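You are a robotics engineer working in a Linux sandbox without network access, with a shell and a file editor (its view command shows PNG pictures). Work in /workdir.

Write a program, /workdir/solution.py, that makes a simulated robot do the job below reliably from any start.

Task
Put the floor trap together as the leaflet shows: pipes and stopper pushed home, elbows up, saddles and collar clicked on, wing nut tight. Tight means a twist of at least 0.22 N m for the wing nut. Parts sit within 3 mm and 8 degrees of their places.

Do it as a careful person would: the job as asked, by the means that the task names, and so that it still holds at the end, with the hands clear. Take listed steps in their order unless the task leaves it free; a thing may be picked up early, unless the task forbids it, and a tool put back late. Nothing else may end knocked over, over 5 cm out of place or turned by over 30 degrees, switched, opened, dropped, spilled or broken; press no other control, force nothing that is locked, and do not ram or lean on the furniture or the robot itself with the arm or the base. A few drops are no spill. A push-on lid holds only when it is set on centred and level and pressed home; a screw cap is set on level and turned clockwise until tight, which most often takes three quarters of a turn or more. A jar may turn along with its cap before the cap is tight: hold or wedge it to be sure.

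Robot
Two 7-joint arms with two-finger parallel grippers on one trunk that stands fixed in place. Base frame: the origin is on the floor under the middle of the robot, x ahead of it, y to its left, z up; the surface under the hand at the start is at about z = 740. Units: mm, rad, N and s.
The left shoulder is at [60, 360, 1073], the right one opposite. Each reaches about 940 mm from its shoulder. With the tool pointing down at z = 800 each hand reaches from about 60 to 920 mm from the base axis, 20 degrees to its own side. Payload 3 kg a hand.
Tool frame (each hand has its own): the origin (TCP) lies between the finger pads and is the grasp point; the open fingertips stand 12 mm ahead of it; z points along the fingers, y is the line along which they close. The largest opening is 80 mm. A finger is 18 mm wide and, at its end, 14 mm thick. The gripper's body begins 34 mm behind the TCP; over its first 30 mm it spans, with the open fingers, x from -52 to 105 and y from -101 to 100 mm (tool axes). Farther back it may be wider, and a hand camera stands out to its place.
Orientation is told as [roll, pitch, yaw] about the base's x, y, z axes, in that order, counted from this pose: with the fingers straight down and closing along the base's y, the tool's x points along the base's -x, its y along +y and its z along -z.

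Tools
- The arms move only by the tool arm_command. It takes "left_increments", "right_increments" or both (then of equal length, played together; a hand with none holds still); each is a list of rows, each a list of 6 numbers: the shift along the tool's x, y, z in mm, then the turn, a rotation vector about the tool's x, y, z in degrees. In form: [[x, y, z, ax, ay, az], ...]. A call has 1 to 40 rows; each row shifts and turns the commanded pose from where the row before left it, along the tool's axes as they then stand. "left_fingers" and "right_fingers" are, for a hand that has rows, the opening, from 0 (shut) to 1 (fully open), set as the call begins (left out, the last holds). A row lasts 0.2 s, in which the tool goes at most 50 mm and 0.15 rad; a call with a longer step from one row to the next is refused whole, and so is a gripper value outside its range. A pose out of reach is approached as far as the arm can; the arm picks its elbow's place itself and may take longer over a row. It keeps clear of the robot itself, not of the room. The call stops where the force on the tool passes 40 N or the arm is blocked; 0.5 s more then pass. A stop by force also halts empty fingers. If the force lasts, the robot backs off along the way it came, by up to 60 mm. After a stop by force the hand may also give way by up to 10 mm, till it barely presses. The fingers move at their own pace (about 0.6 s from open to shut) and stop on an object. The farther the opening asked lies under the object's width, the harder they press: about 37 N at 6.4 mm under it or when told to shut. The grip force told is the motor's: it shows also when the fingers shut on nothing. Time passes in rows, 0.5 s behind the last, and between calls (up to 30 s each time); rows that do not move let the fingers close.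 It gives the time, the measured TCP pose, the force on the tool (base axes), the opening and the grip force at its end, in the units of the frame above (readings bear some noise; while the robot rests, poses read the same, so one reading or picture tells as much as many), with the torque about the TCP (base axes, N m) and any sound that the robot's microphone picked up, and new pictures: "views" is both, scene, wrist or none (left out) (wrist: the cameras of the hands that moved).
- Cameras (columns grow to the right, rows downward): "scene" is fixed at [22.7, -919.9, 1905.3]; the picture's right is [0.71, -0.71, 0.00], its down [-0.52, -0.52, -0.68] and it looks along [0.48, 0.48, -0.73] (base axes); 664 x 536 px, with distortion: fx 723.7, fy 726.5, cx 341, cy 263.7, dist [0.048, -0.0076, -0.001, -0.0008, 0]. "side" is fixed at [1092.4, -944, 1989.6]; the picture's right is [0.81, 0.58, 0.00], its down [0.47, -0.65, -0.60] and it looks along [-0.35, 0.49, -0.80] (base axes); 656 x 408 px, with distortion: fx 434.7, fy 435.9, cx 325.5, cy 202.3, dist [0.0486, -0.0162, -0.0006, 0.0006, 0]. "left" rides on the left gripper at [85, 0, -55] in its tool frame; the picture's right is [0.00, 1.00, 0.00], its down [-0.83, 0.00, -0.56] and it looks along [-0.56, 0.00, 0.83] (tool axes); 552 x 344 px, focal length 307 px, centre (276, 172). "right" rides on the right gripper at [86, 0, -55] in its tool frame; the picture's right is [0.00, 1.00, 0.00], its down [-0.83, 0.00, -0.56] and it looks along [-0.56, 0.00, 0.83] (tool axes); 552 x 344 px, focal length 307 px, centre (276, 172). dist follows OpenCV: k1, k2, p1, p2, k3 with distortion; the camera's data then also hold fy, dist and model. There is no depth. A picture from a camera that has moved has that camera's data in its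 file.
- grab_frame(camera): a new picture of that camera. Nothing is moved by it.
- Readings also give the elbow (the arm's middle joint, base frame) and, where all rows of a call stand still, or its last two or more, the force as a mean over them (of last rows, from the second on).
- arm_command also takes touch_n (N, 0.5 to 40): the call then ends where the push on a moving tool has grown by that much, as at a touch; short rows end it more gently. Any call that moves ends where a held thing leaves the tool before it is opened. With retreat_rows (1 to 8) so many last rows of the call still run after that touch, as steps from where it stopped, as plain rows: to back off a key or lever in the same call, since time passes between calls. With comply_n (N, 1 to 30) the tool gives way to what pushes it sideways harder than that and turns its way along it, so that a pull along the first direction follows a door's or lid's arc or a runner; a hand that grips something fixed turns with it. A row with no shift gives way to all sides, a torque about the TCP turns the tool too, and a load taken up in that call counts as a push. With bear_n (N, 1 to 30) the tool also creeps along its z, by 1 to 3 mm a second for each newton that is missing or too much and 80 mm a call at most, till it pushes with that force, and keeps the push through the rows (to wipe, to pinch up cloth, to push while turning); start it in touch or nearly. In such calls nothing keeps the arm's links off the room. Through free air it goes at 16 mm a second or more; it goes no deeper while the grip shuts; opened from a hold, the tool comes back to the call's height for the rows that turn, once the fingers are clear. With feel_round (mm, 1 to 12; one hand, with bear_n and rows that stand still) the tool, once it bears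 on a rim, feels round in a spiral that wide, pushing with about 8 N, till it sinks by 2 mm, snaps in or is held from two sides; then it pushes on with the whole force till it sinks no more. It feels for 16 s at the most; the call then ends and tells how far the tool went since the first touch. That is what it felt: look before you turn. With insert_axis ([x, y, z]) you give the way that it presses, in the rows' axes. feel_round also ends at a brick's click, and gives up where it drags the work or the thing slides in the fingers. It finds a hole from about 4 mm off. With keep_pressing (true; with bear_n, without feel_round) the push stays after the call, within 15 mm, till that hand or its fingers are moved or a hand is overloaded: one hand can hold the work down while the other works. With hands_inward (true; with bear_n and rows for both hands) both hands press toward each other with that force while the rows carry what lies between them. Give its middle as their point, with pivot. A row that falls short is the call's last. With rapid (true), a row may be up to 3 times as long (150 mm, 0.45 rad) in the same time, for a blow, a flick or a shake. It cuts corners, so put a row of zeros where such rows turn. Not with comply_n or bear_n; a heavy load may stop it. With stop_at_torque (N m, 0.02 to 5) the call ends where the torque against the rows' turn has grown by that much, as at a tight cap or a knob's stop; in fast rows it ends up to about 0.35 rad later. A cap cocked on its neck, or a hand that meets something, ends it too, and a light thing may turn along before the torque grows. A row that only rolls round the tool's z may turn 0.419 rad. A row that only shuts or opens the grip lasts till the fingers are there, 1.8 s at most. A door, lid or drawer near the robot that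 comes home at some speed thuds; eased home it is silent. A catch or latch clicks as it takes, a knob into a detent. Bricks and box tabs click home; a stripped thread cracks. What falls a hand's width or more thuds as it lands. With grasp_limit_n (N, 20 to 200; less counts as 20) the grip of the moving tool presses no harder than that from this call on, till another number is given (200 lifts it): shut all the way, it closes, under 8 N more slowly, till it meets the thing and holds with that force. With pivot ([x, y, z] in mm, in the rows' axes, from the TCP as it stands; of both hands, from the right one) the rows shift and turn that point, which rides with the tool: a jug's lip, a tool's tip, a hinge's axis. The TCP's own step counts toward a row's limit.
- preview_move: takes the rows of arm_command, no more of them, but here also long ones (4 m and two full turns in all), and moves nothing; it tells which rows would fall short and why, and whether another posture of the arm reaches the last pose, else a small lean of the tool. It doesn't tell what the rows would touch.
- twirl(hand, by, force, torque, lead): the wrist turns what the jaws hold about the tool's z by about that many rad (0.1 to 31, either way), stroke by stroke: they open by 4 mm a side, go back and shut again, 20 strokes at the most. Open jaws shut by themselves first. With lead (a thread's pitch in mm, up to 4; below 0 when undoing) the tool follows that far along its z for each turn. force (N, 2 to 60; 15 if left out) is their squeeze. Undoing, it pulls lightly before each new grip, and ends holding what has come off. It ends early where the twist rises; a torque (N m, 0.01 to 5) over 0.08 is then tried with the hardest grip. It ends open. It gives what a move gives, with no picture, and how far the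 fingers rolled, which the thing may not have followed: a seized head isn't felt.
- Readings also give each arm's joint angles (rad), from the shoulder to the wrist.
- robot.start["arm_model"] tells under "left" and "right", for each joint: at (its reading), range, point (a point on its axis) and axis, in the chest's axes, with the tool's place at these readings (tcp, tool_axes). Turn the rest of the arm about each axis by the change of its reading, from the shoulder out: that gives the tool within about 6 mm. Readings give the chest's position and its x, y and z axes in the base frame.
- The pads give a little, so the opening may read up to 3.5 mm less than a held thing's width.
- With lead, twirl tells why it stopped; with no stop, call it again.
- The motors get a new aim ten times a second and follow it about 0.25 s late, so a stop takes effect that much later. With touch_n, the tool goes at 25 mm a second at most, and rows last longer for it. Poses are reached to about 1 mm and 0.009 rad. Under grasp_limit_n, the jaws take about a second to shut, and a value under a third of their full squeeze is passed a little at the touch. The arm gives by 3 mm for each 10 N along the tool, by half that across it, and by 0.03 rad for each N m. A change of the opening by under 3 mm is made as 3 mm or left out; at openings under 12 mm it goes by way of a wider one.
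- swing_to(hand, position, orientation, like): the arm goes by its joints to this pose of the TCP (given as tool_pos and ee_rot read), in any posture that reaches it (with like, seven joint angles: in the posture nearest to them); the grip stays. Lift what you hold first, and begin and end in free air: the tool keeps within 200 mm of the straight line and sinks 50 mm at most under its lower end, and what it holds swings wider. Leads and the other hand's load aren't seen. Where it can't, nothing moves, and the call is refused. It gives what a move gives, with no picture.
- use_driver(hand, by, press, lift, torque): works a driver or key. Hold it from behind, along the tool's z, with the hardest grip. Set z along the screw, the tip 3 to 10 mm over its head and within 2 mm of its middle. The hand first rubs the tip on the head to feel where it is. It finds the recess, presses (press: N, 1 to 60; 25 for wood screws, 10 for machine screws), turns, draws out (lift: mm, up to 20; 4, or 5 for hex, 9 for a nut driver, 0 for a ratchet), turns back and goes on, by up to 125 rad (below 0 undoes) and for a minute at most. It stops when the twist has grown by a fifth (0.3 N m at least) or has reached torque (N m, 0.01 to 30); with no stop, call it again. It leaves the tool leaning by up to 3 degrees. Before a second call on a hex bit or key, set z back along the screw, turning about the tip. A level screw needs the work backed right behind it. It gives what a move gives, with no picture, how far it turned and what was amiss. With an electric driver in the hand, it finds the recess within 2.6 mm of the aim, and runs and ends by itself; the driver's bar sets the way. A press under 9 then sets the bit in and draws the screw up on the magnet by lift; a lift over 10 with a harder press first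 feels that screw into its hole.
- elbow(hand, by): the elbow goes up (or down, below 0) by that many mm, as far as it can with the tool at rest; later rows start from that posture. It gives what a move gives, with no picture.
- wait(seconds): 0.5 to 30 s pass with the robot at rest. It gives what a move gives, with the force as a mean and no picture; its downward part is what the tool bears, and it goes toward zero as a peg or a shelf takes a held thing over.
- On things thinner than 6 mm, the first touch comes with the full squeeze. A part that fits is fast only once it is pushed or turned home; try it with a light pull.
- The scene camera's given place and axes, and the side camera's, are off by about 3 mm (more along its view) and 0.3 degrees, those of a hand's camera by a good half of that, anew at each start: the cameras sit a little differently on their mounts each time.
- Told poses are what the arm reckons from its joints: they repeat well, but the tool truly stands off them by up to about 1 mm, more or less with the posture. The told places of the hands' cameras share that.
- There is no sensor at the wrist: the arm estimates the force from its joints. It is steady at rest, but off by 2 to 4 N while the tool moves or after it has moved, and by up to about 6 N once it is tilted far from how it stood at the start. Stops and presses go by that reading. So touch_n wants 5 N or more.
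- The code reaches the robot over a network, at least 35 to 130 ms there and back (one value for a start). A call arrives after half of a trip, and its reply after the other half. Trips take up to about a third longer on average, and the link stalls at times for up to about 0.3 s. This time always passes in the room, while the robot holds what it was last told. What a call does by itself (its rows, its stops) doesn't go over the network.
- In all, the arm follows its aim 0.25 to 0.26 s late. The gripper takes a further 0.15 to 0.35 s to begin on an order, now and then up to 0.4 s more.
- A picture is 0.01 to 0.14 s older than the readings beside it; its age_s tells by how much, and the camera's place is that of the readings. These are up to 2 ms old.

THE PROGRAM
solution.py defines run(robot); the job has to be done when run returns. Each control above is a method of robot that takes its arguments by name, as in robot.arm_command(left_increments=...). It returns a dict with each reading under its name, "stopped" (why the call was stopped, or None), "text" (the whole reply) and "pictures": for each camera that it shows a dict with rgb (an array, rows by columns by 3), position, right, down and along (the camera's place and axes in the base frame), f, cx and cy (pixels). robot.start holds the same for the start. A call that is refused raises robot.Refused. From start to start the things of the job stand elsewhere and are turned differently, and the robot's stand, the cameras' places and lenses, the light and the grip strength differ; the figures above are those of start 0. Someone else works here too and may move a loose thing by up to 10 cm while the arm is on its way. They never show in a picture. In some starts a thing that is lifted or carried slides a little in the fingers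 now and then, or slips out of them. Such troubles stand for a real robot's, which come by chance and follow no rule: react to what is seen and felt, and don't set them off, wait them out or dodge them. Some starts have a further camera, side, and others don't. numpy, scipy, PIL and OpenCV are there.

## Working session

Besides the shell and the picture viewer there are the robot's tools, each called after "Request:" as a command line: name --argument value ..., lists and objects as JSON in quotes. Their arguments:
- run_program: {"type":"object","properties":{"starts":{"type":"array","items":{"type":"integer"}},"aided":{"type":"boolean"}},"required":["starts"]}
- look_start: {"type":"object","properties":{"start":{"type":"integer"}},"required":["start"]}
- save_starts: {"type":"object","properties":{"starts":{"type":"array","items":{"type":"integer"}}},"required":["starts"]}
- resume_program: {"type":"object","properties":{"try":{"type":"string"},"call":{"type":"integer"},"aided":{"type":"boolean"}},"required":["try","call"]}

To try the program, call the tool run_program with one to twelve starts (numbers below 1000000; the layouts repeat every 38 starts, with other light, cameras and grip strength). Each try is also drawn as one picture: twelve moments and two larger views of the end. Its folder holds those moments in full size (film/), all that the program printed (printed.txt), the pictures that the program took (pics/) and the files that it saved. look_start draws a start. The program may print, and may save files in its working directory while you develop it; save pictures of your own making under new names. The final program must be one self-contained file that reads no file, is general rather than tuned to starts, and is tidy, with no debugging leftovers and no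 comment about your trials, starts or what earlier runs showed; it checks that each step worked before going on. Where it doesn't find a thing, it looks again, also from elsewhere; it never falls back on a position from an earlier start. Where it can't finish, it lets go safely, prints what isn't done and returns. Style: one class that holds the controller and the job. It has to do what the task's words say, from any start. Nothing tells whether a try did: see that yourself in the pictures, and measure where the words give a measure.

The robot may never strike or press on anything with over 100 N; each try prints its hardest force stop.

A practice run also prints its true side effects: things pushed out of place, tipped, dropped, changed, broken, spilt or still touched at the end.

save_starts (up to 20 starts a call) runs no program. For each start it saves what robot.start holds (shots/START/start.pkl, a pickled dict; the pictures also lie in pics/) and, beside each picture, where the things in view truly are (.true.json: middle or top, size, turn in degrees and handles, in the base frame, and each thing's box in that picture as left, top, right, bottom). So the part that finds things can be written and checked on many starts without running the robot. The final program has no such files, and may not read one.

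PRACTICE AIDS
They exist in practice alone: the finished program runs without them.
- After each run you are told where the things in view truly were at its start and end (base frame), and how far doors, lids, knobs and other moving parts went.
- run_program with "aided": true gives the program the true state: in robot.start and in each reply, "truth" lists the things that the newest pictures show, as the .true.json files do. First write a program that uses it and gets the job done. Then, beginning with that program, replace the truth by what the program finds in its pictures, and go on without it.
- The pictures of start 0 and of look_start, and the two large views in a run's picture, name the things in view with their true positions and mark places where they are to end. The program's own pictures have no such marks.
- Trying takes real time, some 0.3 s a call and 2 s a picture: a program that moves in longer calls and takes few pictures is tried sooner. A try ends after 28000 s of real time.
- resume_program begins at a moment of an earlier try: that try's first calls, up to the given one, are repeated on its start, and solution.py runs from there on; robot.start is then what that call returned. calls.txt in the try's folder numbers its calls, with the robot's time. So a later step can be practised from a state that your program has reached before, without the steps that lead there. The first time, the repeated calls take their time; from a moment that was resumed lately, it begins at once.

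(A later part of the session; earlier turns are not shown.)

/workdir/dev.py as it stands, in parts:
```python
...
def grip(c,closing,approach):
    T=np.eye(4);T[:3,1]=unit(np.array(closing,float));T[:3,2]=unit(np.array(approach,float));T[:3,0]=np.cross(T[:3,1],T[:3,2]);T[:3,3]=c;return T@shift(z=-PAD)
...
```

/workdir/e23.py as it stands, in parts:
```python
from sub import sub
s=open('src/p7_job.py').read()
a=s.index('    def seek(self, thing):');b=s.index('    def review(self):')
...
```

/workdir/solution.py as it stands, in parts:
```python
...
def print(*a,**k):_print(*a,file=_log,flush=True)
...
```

```bash
cd /workdir && sed -n 801,1180p tmp/final.py
```

```text
# ---------------------------------------------------------------- choosing grips and ways

SWERVES = np.vstack([lattice((0,), (0, 6, -6, 12, -12, 19, -19), (0, 0.5, -0.5, 1, -1)),  # roll, yaw and offset
                     lattice((8, -8, 15, -15), (0, 9, -9, 18, -18), (0, 0.7, -0.7))])


def grips_of(kind):
    """The tool's poses, in the part's frame, at which shut fingers meet the part at one of its pinches alone."""
    if kind.grips is None:
        grips = [Record(**vars(p), tool=p.frame @ turn(Y, lean) @ DOWN @ turn(Z, flip) @ shift(z=-PAD))
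                 for p in kind.pinches for lean in range(0, 360, 5 if kind.slides else 10) for flip in (0, 180)]
        grips = [g for g in grips if distance(kind.solids, apply(g.tool, finger_points(g.width))).min() > -0.8]
        for grip in grips:
            seen = apply(inverse(grip.tool @ CAMERA), kind.points)
            grip.cost += 1 - np.mean(np.all(np.abs(seen[:, :2]) < seen[:, 2:] * (0.9, 0.56), 1))
        kind.grips = Record(**{name: np.array([getattr(g, name) for g in grips])
                               for name in ("tool", "width", "opening", "cost")})
    return kind.grips


def similar_grips(kind, index):
    tools = grips_of(kind).tool
    return (norm((tools - tools[index])[:, :3, 3]) < 9) & (norm((tools - tools[index])[:, :3, 2]) < 0.3)


def leaning(tools):
    return np.degrees(np.arccos(np.clip(-tools[..., 2, 2], -1, 1)))


def own_costs(kind, pose):
    """For each grip, the cost of the hand's lean and of its passing the part itself, straight down or up."""
    key = tuple(pose[2, :3].round(2) + 0.0)
    if key not in kind.own_costs:
        grips, raised = grips_of(kind), shift(*([700, 0, 1000] - pose[:3, 3])) @ pose
        tools = raised @ grips.tool
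        costs = crowding(relief(placed(kind.solids, raised)), *hand_points(tools, grips.opening))
        kind.own_costs[key] = np.where(leaning(tools) < 85, 0.3 * costs + (leaning(tools) / 30) ** 2, np.inf)
    return kind.own_costs[key]


def tool_costs(chain, tools, ground, *widths):
    """For each of the tool's poses, the cost of how near the arm comes to its limits and to the things."""
    costs = np.full(len(tools), np.inf)
    near = np.flatnonzero(norm(tools[:, :3] @ (0, 0, -207, 1) - chain.points[0]) < 815)
    for part in np.array_split(near, 1 + len(near) // 500):
        costs[part] = crowding(ground, *hand_points(tools[part], *(width[part] for width in widths)))
    free = np.flatnonzero(np.isfinite(costs))
    for part in np.array_split(free, 1 + len(free) // 1000) if len(free) else ():
        joints, reached = postures(chain, tools[part])
        strain = np.interp(joints[:, 3], (0.58, 0.7, 0.95), (8, 0.75, 0)) + 0.2 * joints[:, 4] ** 2
        room = arm_room(ground, *arm_balls(chain, joints))
        costs[part] += np.where(reached & (room > 1), strain + np.interp(room, (1, 8, 16), (15, 2, 0)), np.inf)
    return costs


def holding_costs(chain, kind, poses, wanted, ground):
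    """The cost of holding a part at each of these poses (rows) by each of the wanted grips (columns)."""
    grips = grips_of(kind)
    costs = np.where(wanted, [own_costs(kind, pose) for pose in poses], np.inf)
    row, column = np.nonzero(np.isfinite(costs))
    tools = poses[row] @ grips.tool[column]
    costs[row, column] += tool_costs(chain, tools, ground, grips.opening[column], grips.width[column])
    return costs


def cost_of(leg):
    return leg.cost


def cheapest(costs, count):
    return np.isfinite(costs) & (np.argsort(np.argsort(costs)) < count)


def swerved(tools, openings, swerve):
    """The tool's poses and openings, askew and off centre. The shutting fingers draw a light part into line."""
    offsets = swerve[2] * (80 - openings) / 2
    turned = turn(Z, swerve[1]) @ tools @ turn(X, swerve[0])
    turned[..., 3] += (tools - turned) @ (0, 0, PAD, 1) + turned[..., 1] * offsets[..., None]
    return turned, openings + 2 * np.abs(offsets)


def taking_costs(chains, kind, pose, ground):
    """The cost of taking a part where it rests, for each swerve, arm and grip; swerves are tried only when needed."""
    grips, own = grips_of(kind), own_costs(kind, pose)
    costs = np.full((len(SWERVES), len(chains), len(own)), np.inf)
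    costs[0] = [holding_costs(chain, kind, pose[None], True, ground)[0] for chain in chains]
    if kind.slides and costs.min() > 5:
        ground, able = np.maximum(ground, relief(placed(kind.solids, pose))), np.isfinite(own)
        for row, swerve in zip(costs[1:], SWERVES[1:]):
            if not swerve[0] or costs.min() > 12:
                tools, openings = swerved(pose @ grips.tool[able], grips.opening[able], swerve)
                extra = own[able] + abs(swerve[0]) / 2 + abs(swerve[1]) / 4 + (openings - grips.opening[able]) / 12
                row[:, able] = [tool_costs(chain, tools, ground, openings) + extra for chain in chains]
    return costs + grips.cost


def seating_costs(chains, goal, ground):
    """The cost of bringing a part home, for each arm, seat and grip."""
    grips, entries = grips_of(goal.kind), shift(*-goal.way * (goal.depth + 8)) @ goal.seats
    apt = (leaning(goal.seats[:, None] @ grips.tool) <= goal.lean) & (grips.width <= goal.span)
    seats = [holding_costs(chain, goal.kind, goal.seats, apt, ground) for chain in chains]
    entries = [holding_costs(chain, goal.kind, entries, np.isfinite(costs), ground)
               for chain, costs in zip(chains, seats)]
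    return np.maximum(seats, entries) + np.c_[goal.costs] + grips.cost


def stretches(goals):
    """The solids of these goals' parts, both in their seats and just before them."""
    return [solid for goal in goals for back in (0, goal.depth + 8)
            for solid in placed(goal.kind.solids, shift(*-goal.way * back) @ goal.seats[0])]


def remaining(goal, pose):
    """How far a part at this pose still has to go along its goal's way, and how far beside that way it is."""
    offset = goal.seats[0, :3, 3] - goal.drop * Z - pose[:3, 3]
    return offset @ goal.way, norm(np.cross(offset, goal.way))


def inserted(goal, thing):
    """By how much a part is past the point where its goal's way begins; 0 if it is not on that way."""
    short, beside = remaining(goal, thing.pose)
    return max(0, goal.depth + goal.drop + 8 - short) if thing.kind is goal.kind and beside < 12 else 0


def gap_to(solids, thing):
    return distance(solids, apply(thing.pose, thing.kind.points)).min()


def best_leg(thing, takes, gives, ends, last):
    """The cheapest arm, grip and end to bring a part to."""
    totals = takes.min(0)[:, None] + gives
    arm, end, grip = np.unravel_index(totals.argmin(), totals.shape)
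    return Record(thing=thing, cost=totals[arm, end, grip], arm=arm, grip=grip, end=ends[end], last=last, tow=None,
                  stroke=None, swerve=SWERVES[takes[:, arm, grip].argmin()])


def detour(chains, thing, takes, gives, stops, ground, choice=24):
    """The first leg of the cheapest way home by one or more of the stops; so many grips of each sort are tried."""
    kind, grips, gives = thing.kind, grips_of(thing.kind), gives + thing.shunned
    lies, bare = shift(700, 0, TABLE) @ kind.lies, relief([])
    alone = sum(crowding(bare, *hand_points(pose @ grips.tool, grips.opening)) + own_costs(kind, pose) for pose in lies)
    wanted = [cheapest(take, choice) | cheapest(give, choice) | cheapest(alone + grips.cost, choice)
              for take, give in zip(takes.min(0), gives)]
    holds = np.array([holding_costs(chain, kind, stops, tried, ground) for chain, tried in zip(chains, wanted)]) + 2
    for _ in range(3):
        onward = np.c_[(holds + gives[:, None]).min((0, 2))]
        gives = np.minimum(gives, (holds + onward).min(1) + grips.cost + thing.shunned)
    return best_leg(thing, takes, holds + onward + 2 * thing.stops, stops, False)


def free_stops(kind, trap, ground, lies=None, count=14):
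    """Poses, spread over the bench, at which a part can be set down clear of all else, on the board or beside it."""
    lies = [yaw @ resting for resting in (kind.lies if lies is None else lies) for yaw in turns(Z, 30)]
    lies = np.array([shift(*-middle_of(kind, lie)[:2]) @ lie for lie in lies])
    shadows = np.array([apply(lie, kind.points[::3]) * (1, 1, 0) for lie in lies])
    spots = lattice(np.arange(460, 860, 20.0), np.arange(-600, 601, 20.0), [TABLE])
    spots = spots[inset(BENCH, trap, spots) > 72]
    edges = np.array([inset(KINDS["trap"].solids[0], trap, shadows + spot) for spot in spots])
    raised = inset(KINDS["trap"].solids[0], trap, spots) > 0
    spots[:, 2] += BOARD * raised
    fits = np.where(raised[:, None], edges.min(2) > 3, edges.max(2) < -15)
    fits &= [headroom(ground, shadows + spot, 2).min(1) > -HEADROOM[2] - 1 for spot in spots]
    around = np.minimum(spots[:, 2] - ground[(slice(None), *cells_under(spots))], 0).mean(0)
    merit, stops = fits.mean(1) + around / 50 - spots[:, 0] / 500 + np.minimum(inset(BENCH, trap, spots), 130) / 100, []
    for _ in range(count):
        best = np.argmax(np.where(fits.any(1), merit, -np.inf))
        stops += list(shift(*spots[best]) @ lies[fits[best]])
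        fits[norm(spots - spots[best]) < 90] = False
    return np.array(stops)


def ledges(trap, ground):
    """Poses in which the baffle lies flat on the board with its tab over the rim, where slanting fingers get at it."""
    baffle, board = KINDS["baffle"], KINDS["trap"].solids[0]
    poses = np.array([trap @ turn(Z, heading(normal)) @ shift(offset - 58, along) @ baffle.lies[0]
                      for normal, offset in zip(board.normals, board.offsets) for along in range(-150, 151, 30)])
    return poses[[headroom(ground, apply(pose, baffle.points), 2).min() > -HEADROOM[2] - 1
                  and inset(board, trap, apply(pose, 15 * Z)) > 40 for pose in poses]]


def righting(chains, thing, takes, trap, ground):
    """The leg that tips a fallen part as far towards a way of resting as one grip allows."""
    kind, up = thing.kind, thing.pose[2, :3]
    for share in (0.85, 0.7, 0.55, 0.4, 0):
        ups = [apply(turn(unit(np.cross(up, aim)), share * angle(up, aim)), up) for aim in kind.lies[:, 2, :3]]
        stops = free_stops(kind, trap, ground, [lie(kind, tipped) for tipped in ups], 6)
        holds = np.array([holding_costs(chain, kind, stops, np.isfinite(take), ground)
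                          for chain, take in zip(chains, takes.min(0))])
        leg = best_leg(thing, takes, holds + np.c_[off_rest(kind, stops)] / 10, stops, False)
        if leg.cost < 40:
            break
    return leg


def hauling(chains, ring, thing, ground):
    """Where to set a ring over a part, and by how much to draw it then so that a hand gets at the part."""
    points, middle = apply(thing.pose, thing.kind.points), middle_of(thing.kind, thing.pose)
    spots = lattice(*[np.arange(-28, 29, 2.0)] * 2, [0]) + (*middle[:2], points[:, 2].min() + 5)
    spots = spots[norm((points[::3] - spots[:, None])[..., :2]).max(1) < 48]
    around, best = np.maximum(ground, relief(placed(thing.kind.solids, thing.pose))), Record(cost=np.inf)
    for length, way in product((150, 115, 80), turns(Z, 15)[:, :3, 0]) if len(spots) else ():
        track = np.vstack([ring.points[::4] + gone * way for gone in np.linspace(0, length, 6)])
        clear = spots[headroom(ground, track + spots[:, None], 0).min(1) > 0]
        if len(clear):
            ends, drawn = shift(*clear[np.argmax(clear @ way)]) @ turns(Z, 20), shift(*(length - 10) * way) @ thing.pose
            costs = np.array([holding_costs(chain, ring, ends, True, around) for chain in chains])
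            costs += [holding_costs(chain, ring, shift(*length * way) @ ends, np.isfinite(cost), ground)
                      for chain, cost in zip(chains, costs)]
            if costs.min() < best.cost:
                costs += taking_costs(chains, thing.kind, drawn, ground).min()
                tow = Record(cost=costs.min(), costs=costs, ends=ends, haul=length * way, load=thing)
                best = min(best, tow, key=cost_of)
    return best


def shoving(chains, thing, trap, ground):
    """The leg on which the shut fingers push a part along the bench to where a hand gets at it."""
    points = apply(thing.pose, thing.kind.points)
    middle, low, high = points.mean(0), points[:, 2].min(), points[:, 2].max()
    around, best = np.maximum(ground, relief(placed(thing.kind.solids, thing.pose))), Record(cost=np.inf)
    snug = np.minimum(headroom(ground, points, 1), 0) - 2
    leans = np.array([yaw @ turn(Y, lean) @ DOWN for yaw in turns(Z, 30) for lean in range(-45, 46, 15)])
    for length, way in product((110, 75, 40), turns(Z, 15)[:, :3, 0]):
        track = np.multiply.outer(np.linspace(8, length, 8), way)[:, None]
        if (headroom(ground, points + track, 0) < snug).any() or inset(BENCH, trap, points + track[-1]).min() < 50:
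            continue
        tools = turn(Z, heading(way)) @ leans
        tips = np.array([apply(tool, finger_points(0)) for tool in tools])
        front = np.where(tips[..., 2] < tips[..., 2].min(1, keepdims=True) + high - low, tips @ way, -99).max(1)
        rear = ((points - middle) @ way)[np.abs((points - middle) @ np.cross(way, Z)) < 16].min()
        tools[:, :3, 3] = middle * (1, 1, 0) + np.outer(rear - front - 5, way)
        tips = tips + tools[:, None, :3, 3]
        tools[:, 2, 3] = 0.5 - headroom(ground, tips + (track - track[0])[:, None], 0).min((0, 2))
        tools[:, 2, 3] = np.maximum(tools[:, 2, 3], low + 1.5 - tips[..., 2].min(1))
        shut, low_enough = np.zeros(len(tools)), tools[:, 2, 3] + tips[..., 2].min(1) < (low + 2 * high) / 3
        costs = np.array([tool_costs(chain, tools, around, shut)
                          + tool_costs(chain, shift(*length * way) @ tools, ground, shut) for chain in chains])
        costs += np.where(low_enough, (leaning(tools) / 30) ** 2 + np.abs(tools[:, :3, 1] @ way) + length / 40, np.inf)
        arm, k = np.unravel_index(costs.argmin(), costs.shape)
        if costs[arm, k] < best.cost:
            end = shift(*(length - 5) * way) @ thing.pose
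            cost = costs[arm, k] + taking_costs(chains, thing.kind, end, ground).min()
            best = min(best, Record(thing=thing, cost=cost, arm=arm, end=end, start=tools[k], stroke=length * way),
                       key=cost_of)
    return best


def pressing(chains, goal, pose, ground):
    """The arm and the tool's pose with which the fingertips touch a part at its anvil, and what that costs."""
    around = shift(*(pose - goal.seats[0])[:3, 3]) @ goal.seats @ shift(*goal.anvil)
    tools = [at @ turn(Y, lean) @ DOWN @ flip for at in around for lean in range(-60, 61, 15) for flip in turns(Z, 180)]
    tools = np.array([tool @ shift(-9 * np.sign((goal.way @ tool[:3, 0]).round(1)), 0, -12) for tool in tools])
    spread = np.full(len(tools), float(goal.spread))
    costs = [tool_costs(chain, shift(*-6 * goal.way) @ tools, ground, spread) for chain in chains]
    costs += angle(tools[:, :3, 2], goal.way) / 30
    arm, best = np.unravel_index(costs.argmin(), costs.shape)
    return Record(arm=arm, tool=tools[best], cost=costs[arm, best])


# ---------------------------------------------------------------- the controller and the job

HOVER = 100.0  # how far over a grip the hand looks at the part
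FOUND, SURE = 0.45, 0.66  # the scores at which a thing counts as seen, and as seen beyond doubt
PITCH, TWIST = 1.25, 0.5  # the nut's thread in mm, and the twist in N m that it has to withstand, with room to spare
SURVEY = [  # the x, y, z, yaw and pitch from which the left hand looks over the bench; the right mirrors it
    (540, 420, 1080, 0, 18), (720, 480, 1070, 0, 15), (720, 500, 1060, -90, 10), (690, 250, 1060, 75, 10),
    (720, 130, 1070, 0, 15), (540, 120, 1080, 0, 18)]


class Setback(Exception):
    """A move went wrong in a way that a new look and another try may mend."""


class Mishap(Setback):
    """A setback by which other things may have been moved: a part fell, or the hand met something."""


class Impasse(Exception):
    """The job cannot go on."""


class FloorTrap:
    """Finds the trap and its parts with the hands' cameras and puts them together in the leaflet's order."""

    def __init__(self, robot):
        self.robot, self.readings = robot, dict(robot.start)
        self.arms = [Record(hand=hand, side=side, chain=arm_chain(robot.start, hand), bias=np.eye(4), camera=CAMERA,
                            wood=None, held=None, grip=None, width=0.0, opening=80.0, parked=False)
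                     for hand, side in (("right", -1), ("left", 1))]
        self.chains = [arm.chain for arm in self.arms]
        for arm in self.arms:
            arm.aim = self.told(arm)
        self.trap, self.goals, self.last, self.doubtful = None, leaflet_steps(), None, []
        self.snapped = self.popped = False
        self.fixed, self.things = [box(420, 1100, -700, 700, 0, TABLE + 200)], []
        self.ground = relief(self.fixed)

    # ------------------------------------------------------------ readings and plain moves

    def reading(self, arm, name):
        return np.array(self.readings[f"{arm.hand}_{name}"])

    def told(self, arm):
        pose = shift(*self.reading(arm, "tool_pos"))
        pose[:3, :3] = Rotation.from_euler("xyz", self.reading(arm, "ee_rot")).as_matrix()
        return pose @ DOWN

    def tool(self, arm):
        """Where the fingers truly are."""
        return arm.bias @ self.told(arm)

    def aimed(self, arm):
        """Where the fingers are told to be."""
        return arm.bias @ arm.aim

    def command(self, arm, name, **arguments):
        """Makes one call; tells whether it ran to its end."""
        self.readings.update(getattr(self.robot, name)(**arguments))
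        arm.parked = False
        sounds = [line for line in self.readings["text"].split("\n") if line.startswith("heard")]
        self.snapped |= any("snap" in line or "click" in line for line in sounds)
        self.popped |= any("pop" in line for line in sounds)
        whole = not self.readings["stopped"] and "out of reach" not in self.readings["text"]
        if not whole:
            arm.aim = self.told(arm)
        left = "left the tool" in (self.readings["stopped"] or "")
        if arm.held and (left or self.reading(arm, "gripper_width") < max(2.0, 0.5 * arm.width)):
            thing, arm.held = arm.held, None
            thing.pose, thing.lost = self.tool(arm) @ inverse(arm.grip), True
            self.fingers(arm, arm.opening)
            raise Mishap(f"the {thing.name} slipped out of the fingers")
        return whole

    def move(self, arm, *poses, pace=40.0, spin=8.0, **options):
        """Leads the fingers straight from pose to pose, so many mm and degrees a row; tells whether they got there."""
        rows = []
        for pose in poses:
            start = arm.aim
            whole = difference(start, inverse(arm.bias) @ pose)
            count = int(np.ceil(max(norm(whole[:3]) / pace, norm(whole[3:]) / spin, 1)))
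            for share in np.arange(1, count + 1) / count:
                row = difference(arm.aim, start @ nudge(share * whole))
                rows.append([*row[:3].round(1).tolist(), *row[3:].round(2).tolist()])
                arm.aim = arm.aim @ nudge(rows[-1])
        return all(self.command(arm, "arm_command", **{f"{arm.hand}_increments": rows[k:k + 40]}, **options)
                   for k in range(0, len(rows), 40))

    def glide(self, arm, *poses, **options):
        """A move that nothing should be in the way of."""
        if not self.move(arm, *poses, **options):
            raise (Mishap if self.readings["stopped"] else Setback)(f"the {arm.hand} hand did not get through")

    def fingers(self, arm, opening):
        rows = {f"{arm.hand}_increments": [[0.0] * 6] * 4, f"{arm.hand}_fingers": float(opening) / 80}
        self.command(arm, "arm_command", **rows)

    def lift(self, arm, height):
        self.glide(arm, shift(z=height) @ self.aimed(arm), pace=20)

    def descend(self, arm, pose):
        """Takes the hand sideways till it is over a pose, and then gently down to it."""
        self.glide(arm, shift(z=max(0, self.aimed(arm)[2, 3] - pose[2, 3])) @ pose, pose, pace=5, touch_n=12)

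    def release(self, arm, opening):
        """Takes the strain off the part and lets go of it."""
        thing, arm.held = arm.held, None
        thing.pose = self.tool(arm) @ inverse(arm.grip)
        self.move(arm, self.tool(arm))
        self.fingers(arm, opening)

    def free(self, arm):
        """Raises an empty hand gently, with another opening of the fingers whenever they catch on something."""
        for opening in (80, arm.opening, 80):
            self.move(arm, shift(z=60) @ self.tool(arm), pace=5, touch_n=15)
            if not self.readings["stopped"]:
                return
            self.fingers(arm, opening)
        raise Impasse(f"the {arm.hand} hand is caught")

    def travel(self, arm, target):
```

```bash
cd /workdir && sed -n 1181,1520p tmp/final.py
```

```text
        for other in self.arms:
            if other is not arm:
                self.park(other)
        self.cruise(arm, target)

    def cruise(self, arm, target):
        """Takes the hand up, over all that is known along a way that its joints can follow, and down to a pose."""
        arm.aim = self.told(arm)
        start, count = self.tool(arm), 18
        posture = postures(arm.chain, [target])[0][0]
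        joints = np.linspace(self.reading(arm, "joint angles"), posture, count)
        tools = forward(arm.chain, joints)[0]
        misses = np.linspace(difference(tools[0], start), difference(tools[-1], target), count)
        tools = tools @ np.array([nudge(miss) for miss in misses])
        points = hand_points(tools, np.full(count, self.reading(arm, "gripper_width")))[0]
        if arm.held:
            load = apply(inverse(arm.grip), arm.held.kind.points)
            points = np.concatenate([points, [apply(tool, load) for tool in tools]], 1)
        balls, radii = arm_balls(arm.chain, joints)
        room = np.min([headroom(self.ground, points, 4).min(1) - 8, points[..., 2].min(1) - TABLE - 60,
                       (balls[..., 2] - radii - self.ground[(-2, *cells_under(balls))]).min(1) - 10], 0)
        needed = np.pad(np.maximum(tools[:, 2, 3] - room, np.linspace(start[2, 3], target[2, 3], count)), 1, "edge")
        tools[:, 2, 3] = np.minimum(np.maximum.accumulate(needed)[2:], np.maximum.accumulate(needed[::-1])[:1:-1])
        self.glide(arm, *tools)
        self.straighten(arm)
        self.glide(arm, target, pace=25)

    def straighten(self, arm):
        """Brings the elbow to where the planner takes it to be."""
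        joints, reached = postures(arm.chain, [arm.aim])
        if reached[0] and np.abs(joints[0] - self.reading(arm, "joint angles")).max() > 0.2:
            angles = Rotation.from_matrix((arm.aim @ DOWN)[:3, :3]).as_euler("xyz")
            with suppress(self.robot.Refused):
                self.command(arm, "swing_to", hand=arm.hand, position=arm.aim[:3, 3].tolist(),
                             orientation=angles.tolist(), like=joints[0].tolist())

    def park(self, arm):
        if not arm.parked:
            self.cruise(arm, shift(380, 500 * arm.side, 1090) @ DOWN)
            arm.parked = True

    # ------------------------------------------------------------ looking

    def look(self, arm):
        self.command(arm, "grab_frame", camera=arm.hand)
        picture = self.readings["pictures"][arm.hand]
        view = make_view(picture, self.tool(arm), arm.camera, self.reading(arm, "gripper_width"))
        view.wood = arm.wood
        return view

    def looks(self, arm, tools):
        """Pictures from those of these poses that the hand gets to."""
        views = []
        for tool, reached in zip(tools, postures(arm.chain, tools)[1]):
            with suppress(Setback):
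                if reached:
                    self.travel(arm, tool)
                    views.append(self.look(arm))
        return views

    def overview(self, arm, offset=0.0):
        return self.looks(arm, [shift(x + offset, arm.side * (y + offset), z) @ turn(Z, arm.side * yaw + offset)
                                @ turn(Y, pitch) @ DOWN for x, y, z, yaw, pitch in SURVEY])

    def circle(self, arm, point, away, yaws):
        """Pictures of a point from several sides, each with the hand as upright as its reach allows."""
        outward = unit(np.cross(point - arm.chain.points[0], Z))
        tools = []
        for yaw in yaws:
            tries = [turn(outward, lean) @ turn(Z, arm.side * yaw) @ DOWN for lean in (0, 15, 30, 45)]
            tries = np.array([shift(*(point - apply(tool @ CAMERA, away * Z))) @ tool for tool in tries])
            costs = tool_costs(arm.chain, tries, self.ground + 25, np.full(len(tries), 80.0))
            tools += [tool for tool, cost in zip(tries, costs) if cost < 4][:1]
        return self.looks(arm, tools) if tools else []

    def solids(self, *without):
        things = [thing for thing in self.things if not thing.lost and all(thing is not other for other in without)]
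        return [solid for thing in things for solid in placed(thing.kind.solids, thing.pose)]

    def scenery(self, *without):
        """What may hide a part: the trap without its board, and the other things."""
        return placed(KINDS["trap"].solids[1:], self.trap) + self.solids(*without)

    def map_without(self, *things):
        self.ground = relief(self.fixed + self.solids(*things))
        return self.ground

    def find_trap(self):
        """Finds the trap and, by looking at it from all round, how each camera and each hand truly sits."""
        for arm in self.arms:
            self.park(arm)
        views = {arm.hand: [] for arm in self.arms}
        for offset in (0, 30, -30):
            for arm in self.arms:
                views[arm.hand] += self.overview(arm, offset)
                self.park(arm)
                arm.wood = wood_tones(views[arm.hand])
                for view in views[arm.hand]:
                    view.wood = arm.wood
            found = search(KINDS["trap"], sum(views.values(), []), [], [], {0: np.ones(CELLS, bool)})
            if found and found[0].score > 0.22:
                break
        else:
            raise Setback("the trap is nowhere to be seen")
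        rough = found[0].pose
        self.ground = relief([box(-200, 200, -600, 600, 0, 80, rough), box(-60, 60, -60, 60, 0, 170, rough),
                              box(200, 470, -330, 380, 0, 255, rough @ shift(90))])
        for arm in self.arms:
            views[arm.hand] += self.circle(arm, apply(rough, 50 * Z), 290, (70, 20, -35, -90, -135, -180))
            arm.camera, seen = calibrate(views[arm.hand], rough)
            self.park(arm)
            self.trap = shift(z=TABLE + BOARD - seen[2, 3]) @ seen if self.trap is None else self.trap
            arm.bias = self.trap @ inverse(seen)
            for view in views[arm.hand]:
                view.pose, view.fingers = arm.bias @ view.tool @ arm.camera, placed(view.fingers, arm.bias)
        self.fixed = placed(KINDS["trap"].solids, self.trap)
        for goal in self.goals:
            goal.seats, goal.way = self.trap @ goal.seats, self.trap[:3, :3] @ goal.way
        return sum(views.values(), [])

    def search(self, kind, views, count=1, fallen=False, near=None):
        """Where these views show things of a kind on the bench or the board, anywhere or near a point."""
        on_board = inset(KINDS["trap"].solids[0], self.trap, SPOTS)
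        allowed = inset(BENCH, self.trap, SPOTS) > 0
        allowed &= SPOTS[..., 0] < 1020 if near is None else norm((SPOTS - near)[..., :2]) < 220
        floors = {0: allowed & (on_board < 25), BOARD: allowed & (on_board > -10)}
        return search(kind, views, self.scenery(), self.scenery(), floors, count, fallen)

    def search_trap(self, kind, views):
        """Where these views show a part that has fallen into its seat, or that lies on the trap in any other way."""
        tops = relief(self.scenery())[(4, *cells_under(SPOTS))] - TABLE
        near = norm(SPOTS - self.trap[:3, 3]) < 200
        floors = {floor: near & (tops > floor) for floor in range(12, 160, 12)}
        alike = self.solids(*(thing for thing in self.things if thing.kind.colour != kind.colour))
        seats = [shift(*-back * goal.way) @ goal.seats[0] for goal in self.goals if goal.kind is kind
                 for back in np.arange(-goal.drop, goal.depth + 1, 5)]
        return search(kind, views, self.scenery(), alike, floors, 1, True, seats)

    def take_stock(self):
        views = self.find_trap()
        self.things = [Record(name=name, kind=kind, pose=None, goal=None, lost=True, loose=bool(kind.pinches),
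                              judged=None, sought=0, shunned=0, stops=0)
                       for name, kind in KINDS.items() if name != "trap" for _ in range(kind.count)]
        for least, kind in product((SURE - 0.1, FOUND), KINDS.values()):
            while lost := [thing for thing in self.things if thing.kind is kind and thing.lost]:
                places = [found for found in self.search(kind, views, len(lost)) if found.score > least]
                for thing, found in zip(lost, places):
                    thing.pose, thing.lost = found.pose, False
                if not places:
                    break
        for thing in self.things:
            if not thing.lost and np.allclose(thing.pose[2], (shift(z=TABLE) @ thing.kind.rests[0])[2]):
                self.fixed += placed(thing.kind.holder, thing.pose @ inverse(thing.kind.rests[0]))
        if self.things[0].lost:
            self.fixed.append(box(290, 470, -330, 380, 0, 255, self.trap))

    def surround(self, point):
        """Close pictures of a point from all round."""
        arm = self.arms[int(point[1] > 0)]
        self.map_without()
        self.fingers(arm, 80)
        return self.circle(arm, point, 330, (60, -20, -100, -170))

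    def leads(self, thing):
        """Where a lost part may be: where it was, and what looks at the trap and over the whole bench suggest."""
        fallen = thing.pose is not None
        if fallen:
            yield thing.pose
            if views := self.surround(apply(self.trap, 60 * Z)):
                yield from (place.pose for place in self.search_trap(thing.kind, views) if place.score > 0.35)
        for offset in (30, -30):
            self.map_without()
            views = [view for arm in self.arms for view in self.overview(arm, offset)]
            yield from (place.pose for place in self.search(thing.kind, views, 1, fallen))

    def seek(self, thing):
        """Looks closely wherever a lost part may be, till it is found."""
        kind, found = thing.kind, Record(score=0)
        taken = placed(KINDS["trap"].solids, self.trap) + self.solids()
        for guess in self.leads(thing):
            point = middle_of(kind, guess)
            point[2] = min(point[2], self.map_without()[(0, *cells_under(point))] + 15)
            if views := self.surround(point):
                fits = [refine(kind, guess, views, self.scenery(), True), *self.search(kind, views, 1, True, point)]
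                fits = [fit for fit in fits if overlap(kind, fit.pose, taken) < 0.15]
                found = max([found, *fits], key=lambda fit: fit.score)
            if found.score > SURE:
                break
        thing.sought += 1
        if found.score > FOUND:
            twins = found.pose @ kind.twins
            thing.pose, thing.lost, thing.sought = twins[off_rest(kind, twins).argmin()], False, 0

    def review(self):
        """Looks over the whole bench, and counts each loose part that no longer lies as it did as lost."""
        self.map_without()
        views = [view for arm in self.arms for view in self.overview(arm)]
        for thing in self.loose(self.trap[:3, 3]):
            found = settle(thing.kind, thing.pose, views, self.scenery(thing), 2)
            thing.lost = found.score < SURE - 0.1 or norm(found.moved[:3]) > 4

    # ------------------------------------------------------------ handling

    def take(self, thing, leg):
        """Looks at a part from over its grip, twice on the way down, and takes it, unless that needs a new plan."""
        arm, grips, planned = self.arms[leg.arm], grips_of(thing.kind), thing.pose
        grip, others = grips.tool[leg.grip], self.scenery(thing)
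        self.map_without()
        tool, opening = swerved(thing.pose @ grip, grips.opening[leg.grip], leg.swerve)
        self.fingers(arm, opening)
        self.travel(arm, shift(z=HOVER) @ tool)
        for height in (40, 0):
            view = self.look(arm)
            found = settle(thing.kind, thing.pose, [view], others, 2.5)
            if height and (turned := refine(thing.kind, thing.pose, [view], others)).score > found.score + 0.1:
                found = turned
            if found.score < FOUND:
                thing.lost = True
                raise Setback(f"the {thing.name} is not where it was")
            thing.pose = least_turned(found.pose @ thing.kind.twins, planned)
            change = difference(planned @ grip, thing.pose @ grip)
            if norm(change[:3]) > 8 or norm(change[3:]) > 10:
                return False
            self.descend(arm, shift(z=height) @ swerved(thing.pose @ grip, grips.opening[leg.grip], leg.swerve)[0])
        self.fingers(arm, 0)
        width = self.reading(arm, "gripper_width")
        if not -4.5 < width - grips.width[leg.grip] < 2.5:
            self.fingers(arm, opening)
            raise Setback(f"the fingers missed the {thing.name}")
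        arm.held, arm.grip, arm.width, arm.opening = thing, grip, width, grips.opening[leg.grip]
        self.map_without(thing)
        return True

    def withdraw(self, arm, goal):
        """Lifts the held part, out of its seat if it is partly in. Tells whether it came or withstood the pull."""
        start, depth = self.aimed(arm), inserted(goal, arm.held)
        if depth and not self.move(arm, shift(*-depth * goal.way) @ start, pace=2, touch_n=20):
            self.move(arm, start)
            self.snapped = remaining(goal, arm.held.pose)[0] < 1.6
            return False
        self.lift(arm, 25)
        return True

    def see_held(self, arm, view):
        """Finds out how the part has slid in the fingers and, if enough of it shows, how it has turned."""
        solids, tool = arm.held.kind.solids, self.tool(arm)
        pose = tool @ inverse(arm.grip)
        free = np.repeat([True, visible_edges(view, placed(solids, pose), []).weights.sum() > 70], 3)
        near, far = (fit(solids, pose, tool @ shift(z=PAD), free * leeway, [view])
                     for leeway in ([1.5, 0.6, 1.5, 0.5, 0, 1], [6, 0.6, 6, 1.5, 9, 4]))
        margin = 1.03 if abs(far.moved[4]) > 2 else 1.25
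        found = far if far.quality * far.seen > margin * near.quality * near.seen + 4 else near
        if found.quality > 0.3:
            arm.grip = inverse(found.pose) @ tool

    def see_seat(self, arm, view, seat):
        """The shift of the trap around a seat, as this view shows it."""
        solids = placed(KINDS["trap"].solids, self.trap) + self.solids(*(thing for thing in self.things if thing.loose))
        near = [solid for solid in solids if distance([solid], seat[None, :3, 3])[0] < 90]
        held = placed(arm.held.kind.solids, self.tool(arm) @ inverse(arm.grip))
        found = fit(near, np.eye(4), seat, [0.8, 0.8, 0.5, 0, 0, 0], [view], held + solids)
        return found.pose if found.quality > 0.3 and found.seen > 60 else np.eye(4)

    def set_down(self, arm, pose):
        """Lowers the held part till it touches and lets go; if it may come to rest otherwise, it counts as lost."""
        thing = arm.held
        self.travel(arm, shift(z=40) @ pose @ arm.grip)
        self.see_held(arm, self.look(arm))
        end = pose @ arm.grip
        if self.move(arm, shift(z=40) @ end, shift(z=8) @ end, pace=5, touch_n=12):
            self.move(arm, shift(z=-3) @ end, pace=1, touch_n=5)
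        thing.lost = self.ahead(arm, -Z, end) > 4 or off_rest(thing.kind, pose) > 5
        self.release(arm, arm.opening)
        thing.pose = pose
        self.lift(arm, 60)

    def haul(self, arm, leg):
        """Sets the held collar over a part that no hand gets at, and draws the part nearer."""
        self.travel(arm, shift(z=60) @ leg.end @ arm.grip)
        self.see_held(arm, self.look(arm))
        self.descend(arm, leg.end @ arm.grip)
        self.move(arm, shift(*leg.tow.haul) @ self.aimed(arm), pace=4, touch_n=12)
        leg.tow.load.pose = shift(*leg.tow.haul) @ leg.tow.load.pose
        self.lift(arm, 70)
        self.map_without(arm.held)
        leg.tow.load.lost = True

    def shove(self, arm, leg):
        """Pushes a part that no hand gets at out into the open."""
        self.map_without()
        self.fingers(arm, 0)
        self.travel(arm, shift(z=60) @ leg.start)
        leg.thing.lost = True
        self.descend(arm, leg.start)
        self.move(arm, shift(*leg.stroke) @ leg.start, pace=4, touch_n=12)
        leg.thing.pose = leg.end
        self.move(arm, shift(*-5 * unit(leg.stroke)) @ self.aimed(arm))
        self.lift(arm, 80)

    def line_up(self, arm, goal, seat):
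        """Brings a part before its seat, and returns the seat as it shows from there."""
        back, seen = shift(*-goal.way * (goal.depth + 8)), seat
        self.travel(arm, shift(z=60) @ back @ seat @ arm.grip)
        for _ in range(2):
            view = self.look(arm)
            self.see_held(arm, view)
            seen = self.see_seat(arm, view, seen) @ seat
            self.descend(arm, back @ seen @ arm.grip)
        return seen

    def ahead(self, arm, way, end):
        """How far the fingers still have to go, along a way, to a pose."""
        return (end[:3, 3] - self.tool(arm)[:3, 3]) @ way

    def enter(self, arm, goal, end):
        """Slides a part nearly home, feeling round where it meets the rim; backs off if it doesn't go in."""
        self.move(arm, shift(*-goal.way * 2.5 * bool(goal.force)) @ end, pace=2, touch_n=10)
        if self.ahead(arm, goal.way, end) > 4.5 and not self.snapped:
            self.command(arm, "arm_command", **{f"{arm.hand}_increments": [[0.0] * 6] * 3}, bear_n=8, feel_round=4,
                         insert_axis=(goal.way @ self.told(arm)[:3, :3]).tolist())
            arm.aim = self.told(arm)
        ahead = self.ahead(arm, goal.way, end)
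        if self.snapped or ahead < min(goal.depth / 2, 7):
            return True
        self.move(arm, shift(*-goal.way * (goal.depth + 8 - ahead)) @ self.tool(arm), pace=4)
        return False

    def push(self, arm, way, end, most):
        """Pushes harder and harder till something snaps, the force is reached or the fingers slide past the end."""
        idle = min(self.reading(arm, "wrist_force") @ way, 2)
        for _ in range(30 if most else 0):
            if self.snapped or idle - self.reading(arm, "wrist_force") @ way >= most or self.ahead(arm, way, end) < -4:
                break
            if not self.move(arm, shift(*1.2 * way) @ self.aimed(arm)):
                break

    def twist(self, arm):
        """The torque about the vertical after a short rest."""
        self.command(arm, "wait", seconds=0.5)
        return self.reading(arm, "wrist_torque")[2]
```

```bash
cd /workdir && sed -n 1521,1810p tmp/final.py
```

```text
    def screw(self, arm):
        """Turns the nut down, in half turns with a new grip for each; tells whether it got tight."""
        thing, grip, arm.opening = arm.held, arm.grip, 58
        lowest = self.trap[2, 3] + 168.5
        height = max(lowest, self.tool(arm)[2, 3] + 0.5)
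        sense, idle = np.sign(arm.chain.axes[6] @ arm.chain.tool[:3, 2]), [self.twist(arm)]

        def roll(degrees, rise=0.0, **options):
            nut, shares = self.aimed(arm) @ inverse(grip), np.linspace(0, 1, 2 + int(abs(degrees) / 20))[1:]
            poses = [shift(*nut[:3, 3] + share * rise * Z) @ turn(Z, -share * degrees) @ shift(*-nut[:3, 3]) @ nut
                     for share in shares]
            return self.move(arm, *(pose @ grip for pose in poses), spin=20, **options)

        for _ in range(30):
            stroke = max(0, 90 + sense * np.degrees(arm.chain.limits[6].mean() - self.reading(arm, "joint angles")[6]))
            sink = min(PITCH * stroke / 360, height - lowest)
            if stroke > 10 and not roll(stroke, -sink, stop_at_torque=0.35):
                for _ in range(24):
                    roll(4)
                    if all(self.twist(arm) - np.median(idle) > TWIST for _ in range(4)):
                        return True
            arm.held, height = None, height - sink
            self.fingers(arm, arm.opening)
            idle.append(self.reading(arm, "wrist_torque")[2])
            roll(-180, height - self.aimed(arm)[2, 3])
            self.fingers(arm, 0)
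            arm.held = thing
        return False

    def press(self, thing, goal):
        """Presses a part home with the fingertips; returns the arm that is over it afterwards, if one gets there."""
        plan = pressing(self.chains, goal, thing.pose, self.map_without())
        if not np.isfinite(plan.cost):
            return None
        arm, start = self.arms[plan.arm], shift(*-10 * goal.way) @ plan.tool
        end = shift(*remaining(goal, thing.pose)[0] * goal.way) @ plan.tool
        self.fingers(arm, goal.spread)
        self.travel(arm, shift(z=40) @ start)
        self.descend(arm, start)
        self.move(arm, end, pace=2, touch_n=7)
        self.push(arm, goal.way, shift(*6 * goal.way) @ end, 34 if goal.snaps else max(goal.force, 12) + 6)
        self.move(arm, start, pace=5)
        self.lift(arm, 70)
        return arm

    def shortfall(self, arm, thing, goal):
        """Looks how far a part that was let go is from home. One that is not on its way in counts as loose again."""
        kind, others = thing.kind, self.scenery(thing)
        for closely in (False, True):
            views = self.surround(thing.pose[:3, 3]) if closely else [self.look(arm)]
            found = max((fit(kind.solids, thing.pose, thing.pose, [leeway] * 6, views, others)
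                         for leeway in (2, 5)[:1 + closely]), key=lambda found: found.quality)
            short, beside = remaining(goal, found.pose)
            if found.quality > 0.33 and beside < 3.5 and short < 0.7 * goal.depth + 2:
                thing.pose = found.pose if short > 1.5 else thing.pose
                return short
        thing.loose = thing.lost = True
        raise Setback(f"the {thing.name} is not in its place")

    def fit_in(self, arm, goal, seat):
        """Brings the held part to its seat and pushes it in."""
        self.snapped = False
        for _ in range(3):
            end = self.line_up(arm, goal, seat) @ arm.grip
            if self.enter(arm, goal, end):
                self.push(arm, goal.way, end, goal.force)
                return
        raise Setback(f"the {goal.name} does not go in")

    def secure(self, arm, goal):
        """Lets go of a part that is held in its seat, and makes sure that it is fast; tells whether it is."""
        thing, tight = arm.held, goal.threaded and self.screw(arm)
        self.release(arm, arm.opening)
        home = shift(z=-goal.drop) @ least_turned((goal.seats[:, None] @ goal.kind.twins).reshape(-1, 4, 4), thing.pose)
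        thing.pose[:3, 3], thing.goal, thing.loose = home[:3, 3], goal, False
        self.lift(arm, 70)
        for pressed in (False, True):
            if tight or goal.snaps and self.snapped:
                thing.pose = home
                return True
            if self.shortfall(arm, thing, goal) < (2.8 if pressed else 1.6) and not (goal.snaps or goal.threaded):
                return True
            if not (pressed or goal.threaded):
                arm = self.press(thing, goal) or arm
        if goal.refits == 3:
            return False
        thing.loose, goal.refits = True, goal.refits + 1
        raise Setback(f"the {goal.name} is not fast")

    def mend(self):
        """After something has popped off: looks at all that had snapped in, and presses home again what has moved."""
        self.popped = False
        for thing in [thing for thing in self.things if thing.goal and thing.goal.snaps and not thing.loose]:
            views, others = self.surround(thing.pose[:3, 3]), self.scenery(thing)
            starts = [shift(*-back * thing.goal.way) @ thing.pose for back in (0, 6, 12, 18)]
            found = max((fit(thing.kind.solids, pose, pose, [2.5] * 6, views, others) for pose in starts),
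                        key=lambda found: found.quality)
            if found.quality > 0.33 and remaining(thing.goal, found.pose)[0] > 1.6:
                home, thing.pose, self.snapped = thing.pose, found.pose, False
                self.press(thing, thing.goal)
                thing.pose = home
                if not self.snapped:
                    self.doubtful.append(thing.name)

    # ------------------------------------------------------------ the job

    def loose(self, point, name=None):
        """The parts that lie about, of one kind or of any, the nearest to a point first."""
        things = [thing for thing in self.things if thing.loose and not thing.lost and name in (None, thing.name)]
        return sorted(things, key=lambda thing: norm(middle_of(thing.kind, thing.pose)[:2] - point[:2]))

    def takes(self, thing, *without):
        return taking_costs(self.chains, thing.kind, thing.pose, self.map_without(thing, *without)) + thing.shunned

    def aside(self, thing, *without):
        """The leg to a stop where a part is in no one's way and can still be taken when the rest is built."""
        takes = self.takes(thing, *without)
        later = relief(self.fixed + self.solids(thing) + stretches(self.goals))
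        stops = [stop for stop in free_stops(thing.kind, self.trap, later)
                 if norm(stop[:2, 3] - thing.pose[:2, 3]) > 80 and norm(stop[:2, 3] - self.trap[:2, 3]) > 240]
        if not stops or not np.isfinite(takes).any():
            return Record(cost=np.inf)
        goal = next(goal for goal in self.goals if goal.kind is thing.kind)
        gives = seating_costs(self.chains, goal, self.ground).min(1)
        return detour(self.chains, thing, takes, gives, np.array(stops), later)

    def route(self, thing, ends, costs, *without):
        """The next leg of a part's way to one of these ends: the last, if that is easy, or else one to a stop."""
        takes = self.takes(thing, *without)
        leg = best_leg(thing, takes, costs, ends, True)
        if leg.cost > 7 and np.isfinite(takes).any():
            stops, choice = free_stops(thing.kind, self.trap, self.ground), 24
            if thing.name == "baffle":
                stops, choice = np.vstack([stops, ledges(self.trap, self.ground)]), 150
            leg = min(leg, detour(self.chains, thing, takes, costs.min(1), stops, self.ground, choice), key=cost_of)
        return leg

    def homeward(self, thing, goal, *without):
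        costs = seating_costs(self.chains, goal, self.map_without(thing, *without))
        return self.route(thing, goal.seats, costs, *without)

    def in_the_way(self):
        """A part that a pipe would run into, or that would be hard to take once the trap is built, if there is one."""
        built = self.fixed + self.solids(*self.loose(self.trap[:3, 3]))
        for thing in self.loose(self.trap[:3, 3]):
            gap = gap_to(stretches(self.goals), thing)
            if thing.kind is not self.goals[0].kind and thing.judged is not thing.pose and gap < 150:
                last = max(k for k, goal in enumerate(self.goals) if goal.kind is thing.kind)
                before = [s for goal in self.goals[:last] for s in placed(goal.kind.solids, goal.seats[0])]
                now, then = (taking_costs(self.chains, thing.kind, thing.pose, relief(built + more)).min()
                             for more in ([], before))
                if gap < 8 or then > max(min(now, 18) + 2, 5):
                    return thing
                thing.judged = thing.pose
        return None

    def fetching(self, thing, *without):
        """The collar's next leg on its way to draw a part nearer."""
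        for collar in self.loose(self.trap[:3, 3], "collar"):
            tow = hauling(self.chains, collar.kind, thing, self.map_without(collar, thing, *without))
            if np.isfinite(tow.cost):
                leg = self.route(collar, tow.ends, tow.costs)
                leg.tow = tow
                return leg
        return Record(cost=np.inf)

    def pushing(self, thing, *without):
        return shoving(self.chains, thing, self.trap, self.map_without(thing, *without))

    def cleared(self, thing, planner):
        """A part's leg by this planner or, if a neighbour is much in its way, the leg that moves the neighbour."""
        leg = planner(thing)
        if leg.cost > 25:
            for other in self.loose(middle_of(thing.kind, thing.pose))[1:4]:
                eased = planner(thing, other).cost < min(leg.cost - 15, 99)
                if eased and np.isfinite((away := self.aside(other)).cost):
                    return away
        return leg

    def unblock(self, thing, planner):
        """The next leg for a part that may be hard to get at; it may have to be righted, fetched or shoved first."""
        leg = self.cleared(thing, planner)
        if leg.cost > 40 and off_rest(thing.kind, thing.pose) > 20:
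            leg = min(leg, righting(self.chains, thing, self.takes(thing), self.trap, self.ground), key=cost_of)
        if leg.cost > 40:
            leg = min(leg, self.cleared(thing, self.fetching), key=cost_of)
        if not np.isfinite(leg.cost) and (push := self.cleared(thing, self.pushing)).cost < self.takes(thing).min():
            return push
        return leg

    def choose(self, goal):
        """The next leg towards a goal."""
        while thing := self.in_the_way():
            if np.isfinite((leg := self.unblock(thing, self.aside)).cost):
                return leg
            thing.judged = thing.pose
        legs, things = [], sorted(self.loose(goal.seats[0, :3, 3], goal.name), key=lambda thing: thing is not self.last)
        blocking = [[part for part in things if gap_to(stretches(goals), part) < 8] for goals in ([goal], self.goals)]
        for thing in blocking[0] or blocking[1] or things:
            legs.append(self.homeward(thing, goal))
            if legs[-1].cost < 25:
                return legs[-1]
        for thing in [leg.thing for leg in sorted(legs, key=cost_of)]:
            if np.isfinite((leg := self.unblock(thing, lambda part, *more: self.homeward(part, goal, *more))).cost):
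                return leg
        raise Impasse(f"no grip leads the {goal.name} to its place")

    def advance(self, goal):
        """Carries out one leg towards a goal; tells whether the goal is reached."""
        for thing in self.things:
            needed = thing.kind is goal.kind and not self.loose(goal.seats[0, :3, 3], goal.name)
            if thing.loose and thing.lost and thing.sought <= needed:
                self.seek(thing)
        if not self.loose(goal.seats[0, :3, 3], goal.name):
            raise Impasse(f"no {goal.name} is to be seen")
        leg = self.choose(goal)
        arm, thing, self.last = self.arms[leg.arm], leg.thing, leg.thing
        if leg.stroke is not None:
            self.shove(arm, leg)
            return False
        try:
            if not self.take(thing, leg):
                return False
            came = self.withdraw(arm, goal)
            if came and (leg.tow or not leg.last):
                if leg.last:
                    self.haul(arm, leg)
                self.set_down(arm, thing.pose if leg.last else leg.end)
                thing.judged, thing.stops = leg.end if leg.tow else None, thing.stops + 1
                return False
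            if came:
                self.fit_in(arm, goal, leg.end)
            if not self.secure(arm, goal):
                self.doubtful.append(goal.name)
            return True
        except Setback:
            if not thing.lost:
                thing.shunned = thing.shunned + 4 * similar_grips(thing.kind, leg.grip)
                thing.lost = thing.loose and arm.held is None
            raise

    def recover(self):
        """Sets down what is held, where it was taken or else where it is, and raises the hands."""
        for arm in self.arms:
            with suppress(Setback):
                if arm.held:
                    self.set_down(arm, arm.held.pose)
            with suppress(Setback):
                if arm.held:
                    self.move(arm, shift(z=TABLE - self.tool(arm)[2, 3]) @ self.tool(arm), pace=5, touch_n=8)
                    arm.held.lost = True
                    self.release(arm, arm.opening)
            if self.tool(arm)[2, 3] < TABLE + 200:
                self.free(arm)

    def achieve(self, goal):
        for _ in range(16):
            try:
                if self.popped:
                    self.mend()
                if self.advance(goal):
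                    return
            except Setback as setback:
                print(f"Trying again: {setback}.")
                self.recover()
                if isinstance(setback, Mishap):
                    self.review()
        raise Impasse(f"the {goal.name} could not be fitted")

    def assemble(self):
        try:
            self.take_stock()
            while self.goals:
                self.achieve(self.goals[0])
                self.goals.pop(0)
            if self.popped:
                self.mend()
        except (Setback, Impasse) as reason:
            print(f"Stopping: {reason}.")
        for arm in self.arms:
            with suppress(Setback):
                self.park(arm)
        undone = [f"{name} (not surely fast)" for name in self.doubtful] + [goal.name for goal in self.goals]
        print("Not done: " + ", ".join(undone) if undone else "The floor trap is put together.")


def run(robot):
    FloorTrap(robot).assemble()
```

```bash
cd /workdir && python3 - <<'E'
import re
p='src/p7_job.py'
s=open(p).read()
a="""            except Setback as setback:
                print(f"Trying again: {setback}.")
"""
b="""            except (Setback, self.robot.Refused) as setback:
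                print(f"Trying again: {setback}.")
"""
assert s.count(a)==1; s=s.replace(a,b)
a="""        except (Setback, Impasse) as reason:
"""
b="""        except (Setback, Impasse, self.robot.Refused) as reason:
"""
assert s.count(a)==1; s=s.replace(a,b)
open(p,'w').write(s)
p='src/p1_geometry.py'
s=open(p).read()
if not s.startswith('"""'):
    s='''"""Puts the floor trap together with two arms.

Models of the parts are fitted to the pictures of the hands' cameras; a planner chooses the arm, the grip and, where it
is needed, a stop for a new grip; each part is then pushed, clicked or screwed home and checked by sound, force or sight.
"""
'''+s
    open(p,'w').write(s)
E
cat src/p[1-7]*.py > solution.py; awk 'length>120' solution.py; head -8 solution.py; python3 -c "import solution"; mkdir -p tmp/src_050 && cp src/*.py tmp/src_050/; ls runs | tail -5; cat ev.sh
```

```text
is needed, a stop for a new grip; each part is then pushed, clicked or screwed home and checked by sound, force or sight.
"""Puts the floor trap together with two arms.

Models of the parts are fitted to the pictures of the hands' cameras; a planner chooses the arm, the grip and, where it
is needed, a stop for a new grip; each part is then pushed, clicked or screwed home and checked by sound, force or sight.
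"""
from contextlib import suppress
from itertools import product
from types import SimpleNamespace as Record
046_start134
046_start135
047_start132
048_start132
049_start132
#!/bin/bash
# ev.sh run : the notable events of a run
for d in "$@"; do echo "== $d"; grep -E "SHOVE|Trying|While|Stopping|Not done|put together|Traceback|Error|seek|review|search|DROP|PRESS [^c]|LOST|REFUSED|passed its limit|leant|thud|crack|left the|end pics|blocked|slid|fell|tight F" runs/$d/log.txt | sed 's/F\[[^]]*\] T[-0-9.]* //; s/(the readings.*//; s/  */ /g' | cut -c1-${W:-130} | uniq -c | sed 's/^ *1 //' | head -${N:-25}; done
```

```bash
cd /workdir && python3 - <<'E'
p='src/p1_geometry.py'
s=open(p).read()
i=s.index('from contextlib')
s='''"""Puts the floor trap together with two arms.

Models of the parts are fitted to the pictures of the hands' cameras. A planner chooses the arm, the grip and, where
one is needed, a stop for a new grip. Each part is pushed, clicked or screwed home and checked by sound, force or sight.
"""
'''+s[i:]
open(p,'w').write(s)
E
cat src/p[1-7]*.py > solution.py; awk 'length>120' solution.py; python3 -c "import solution"; cp src/*.py tmp/src_050/; md5sum solution.py
```

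```text
3c09fc4cc3c91f96ed254ea3c167914d  solution.py
```

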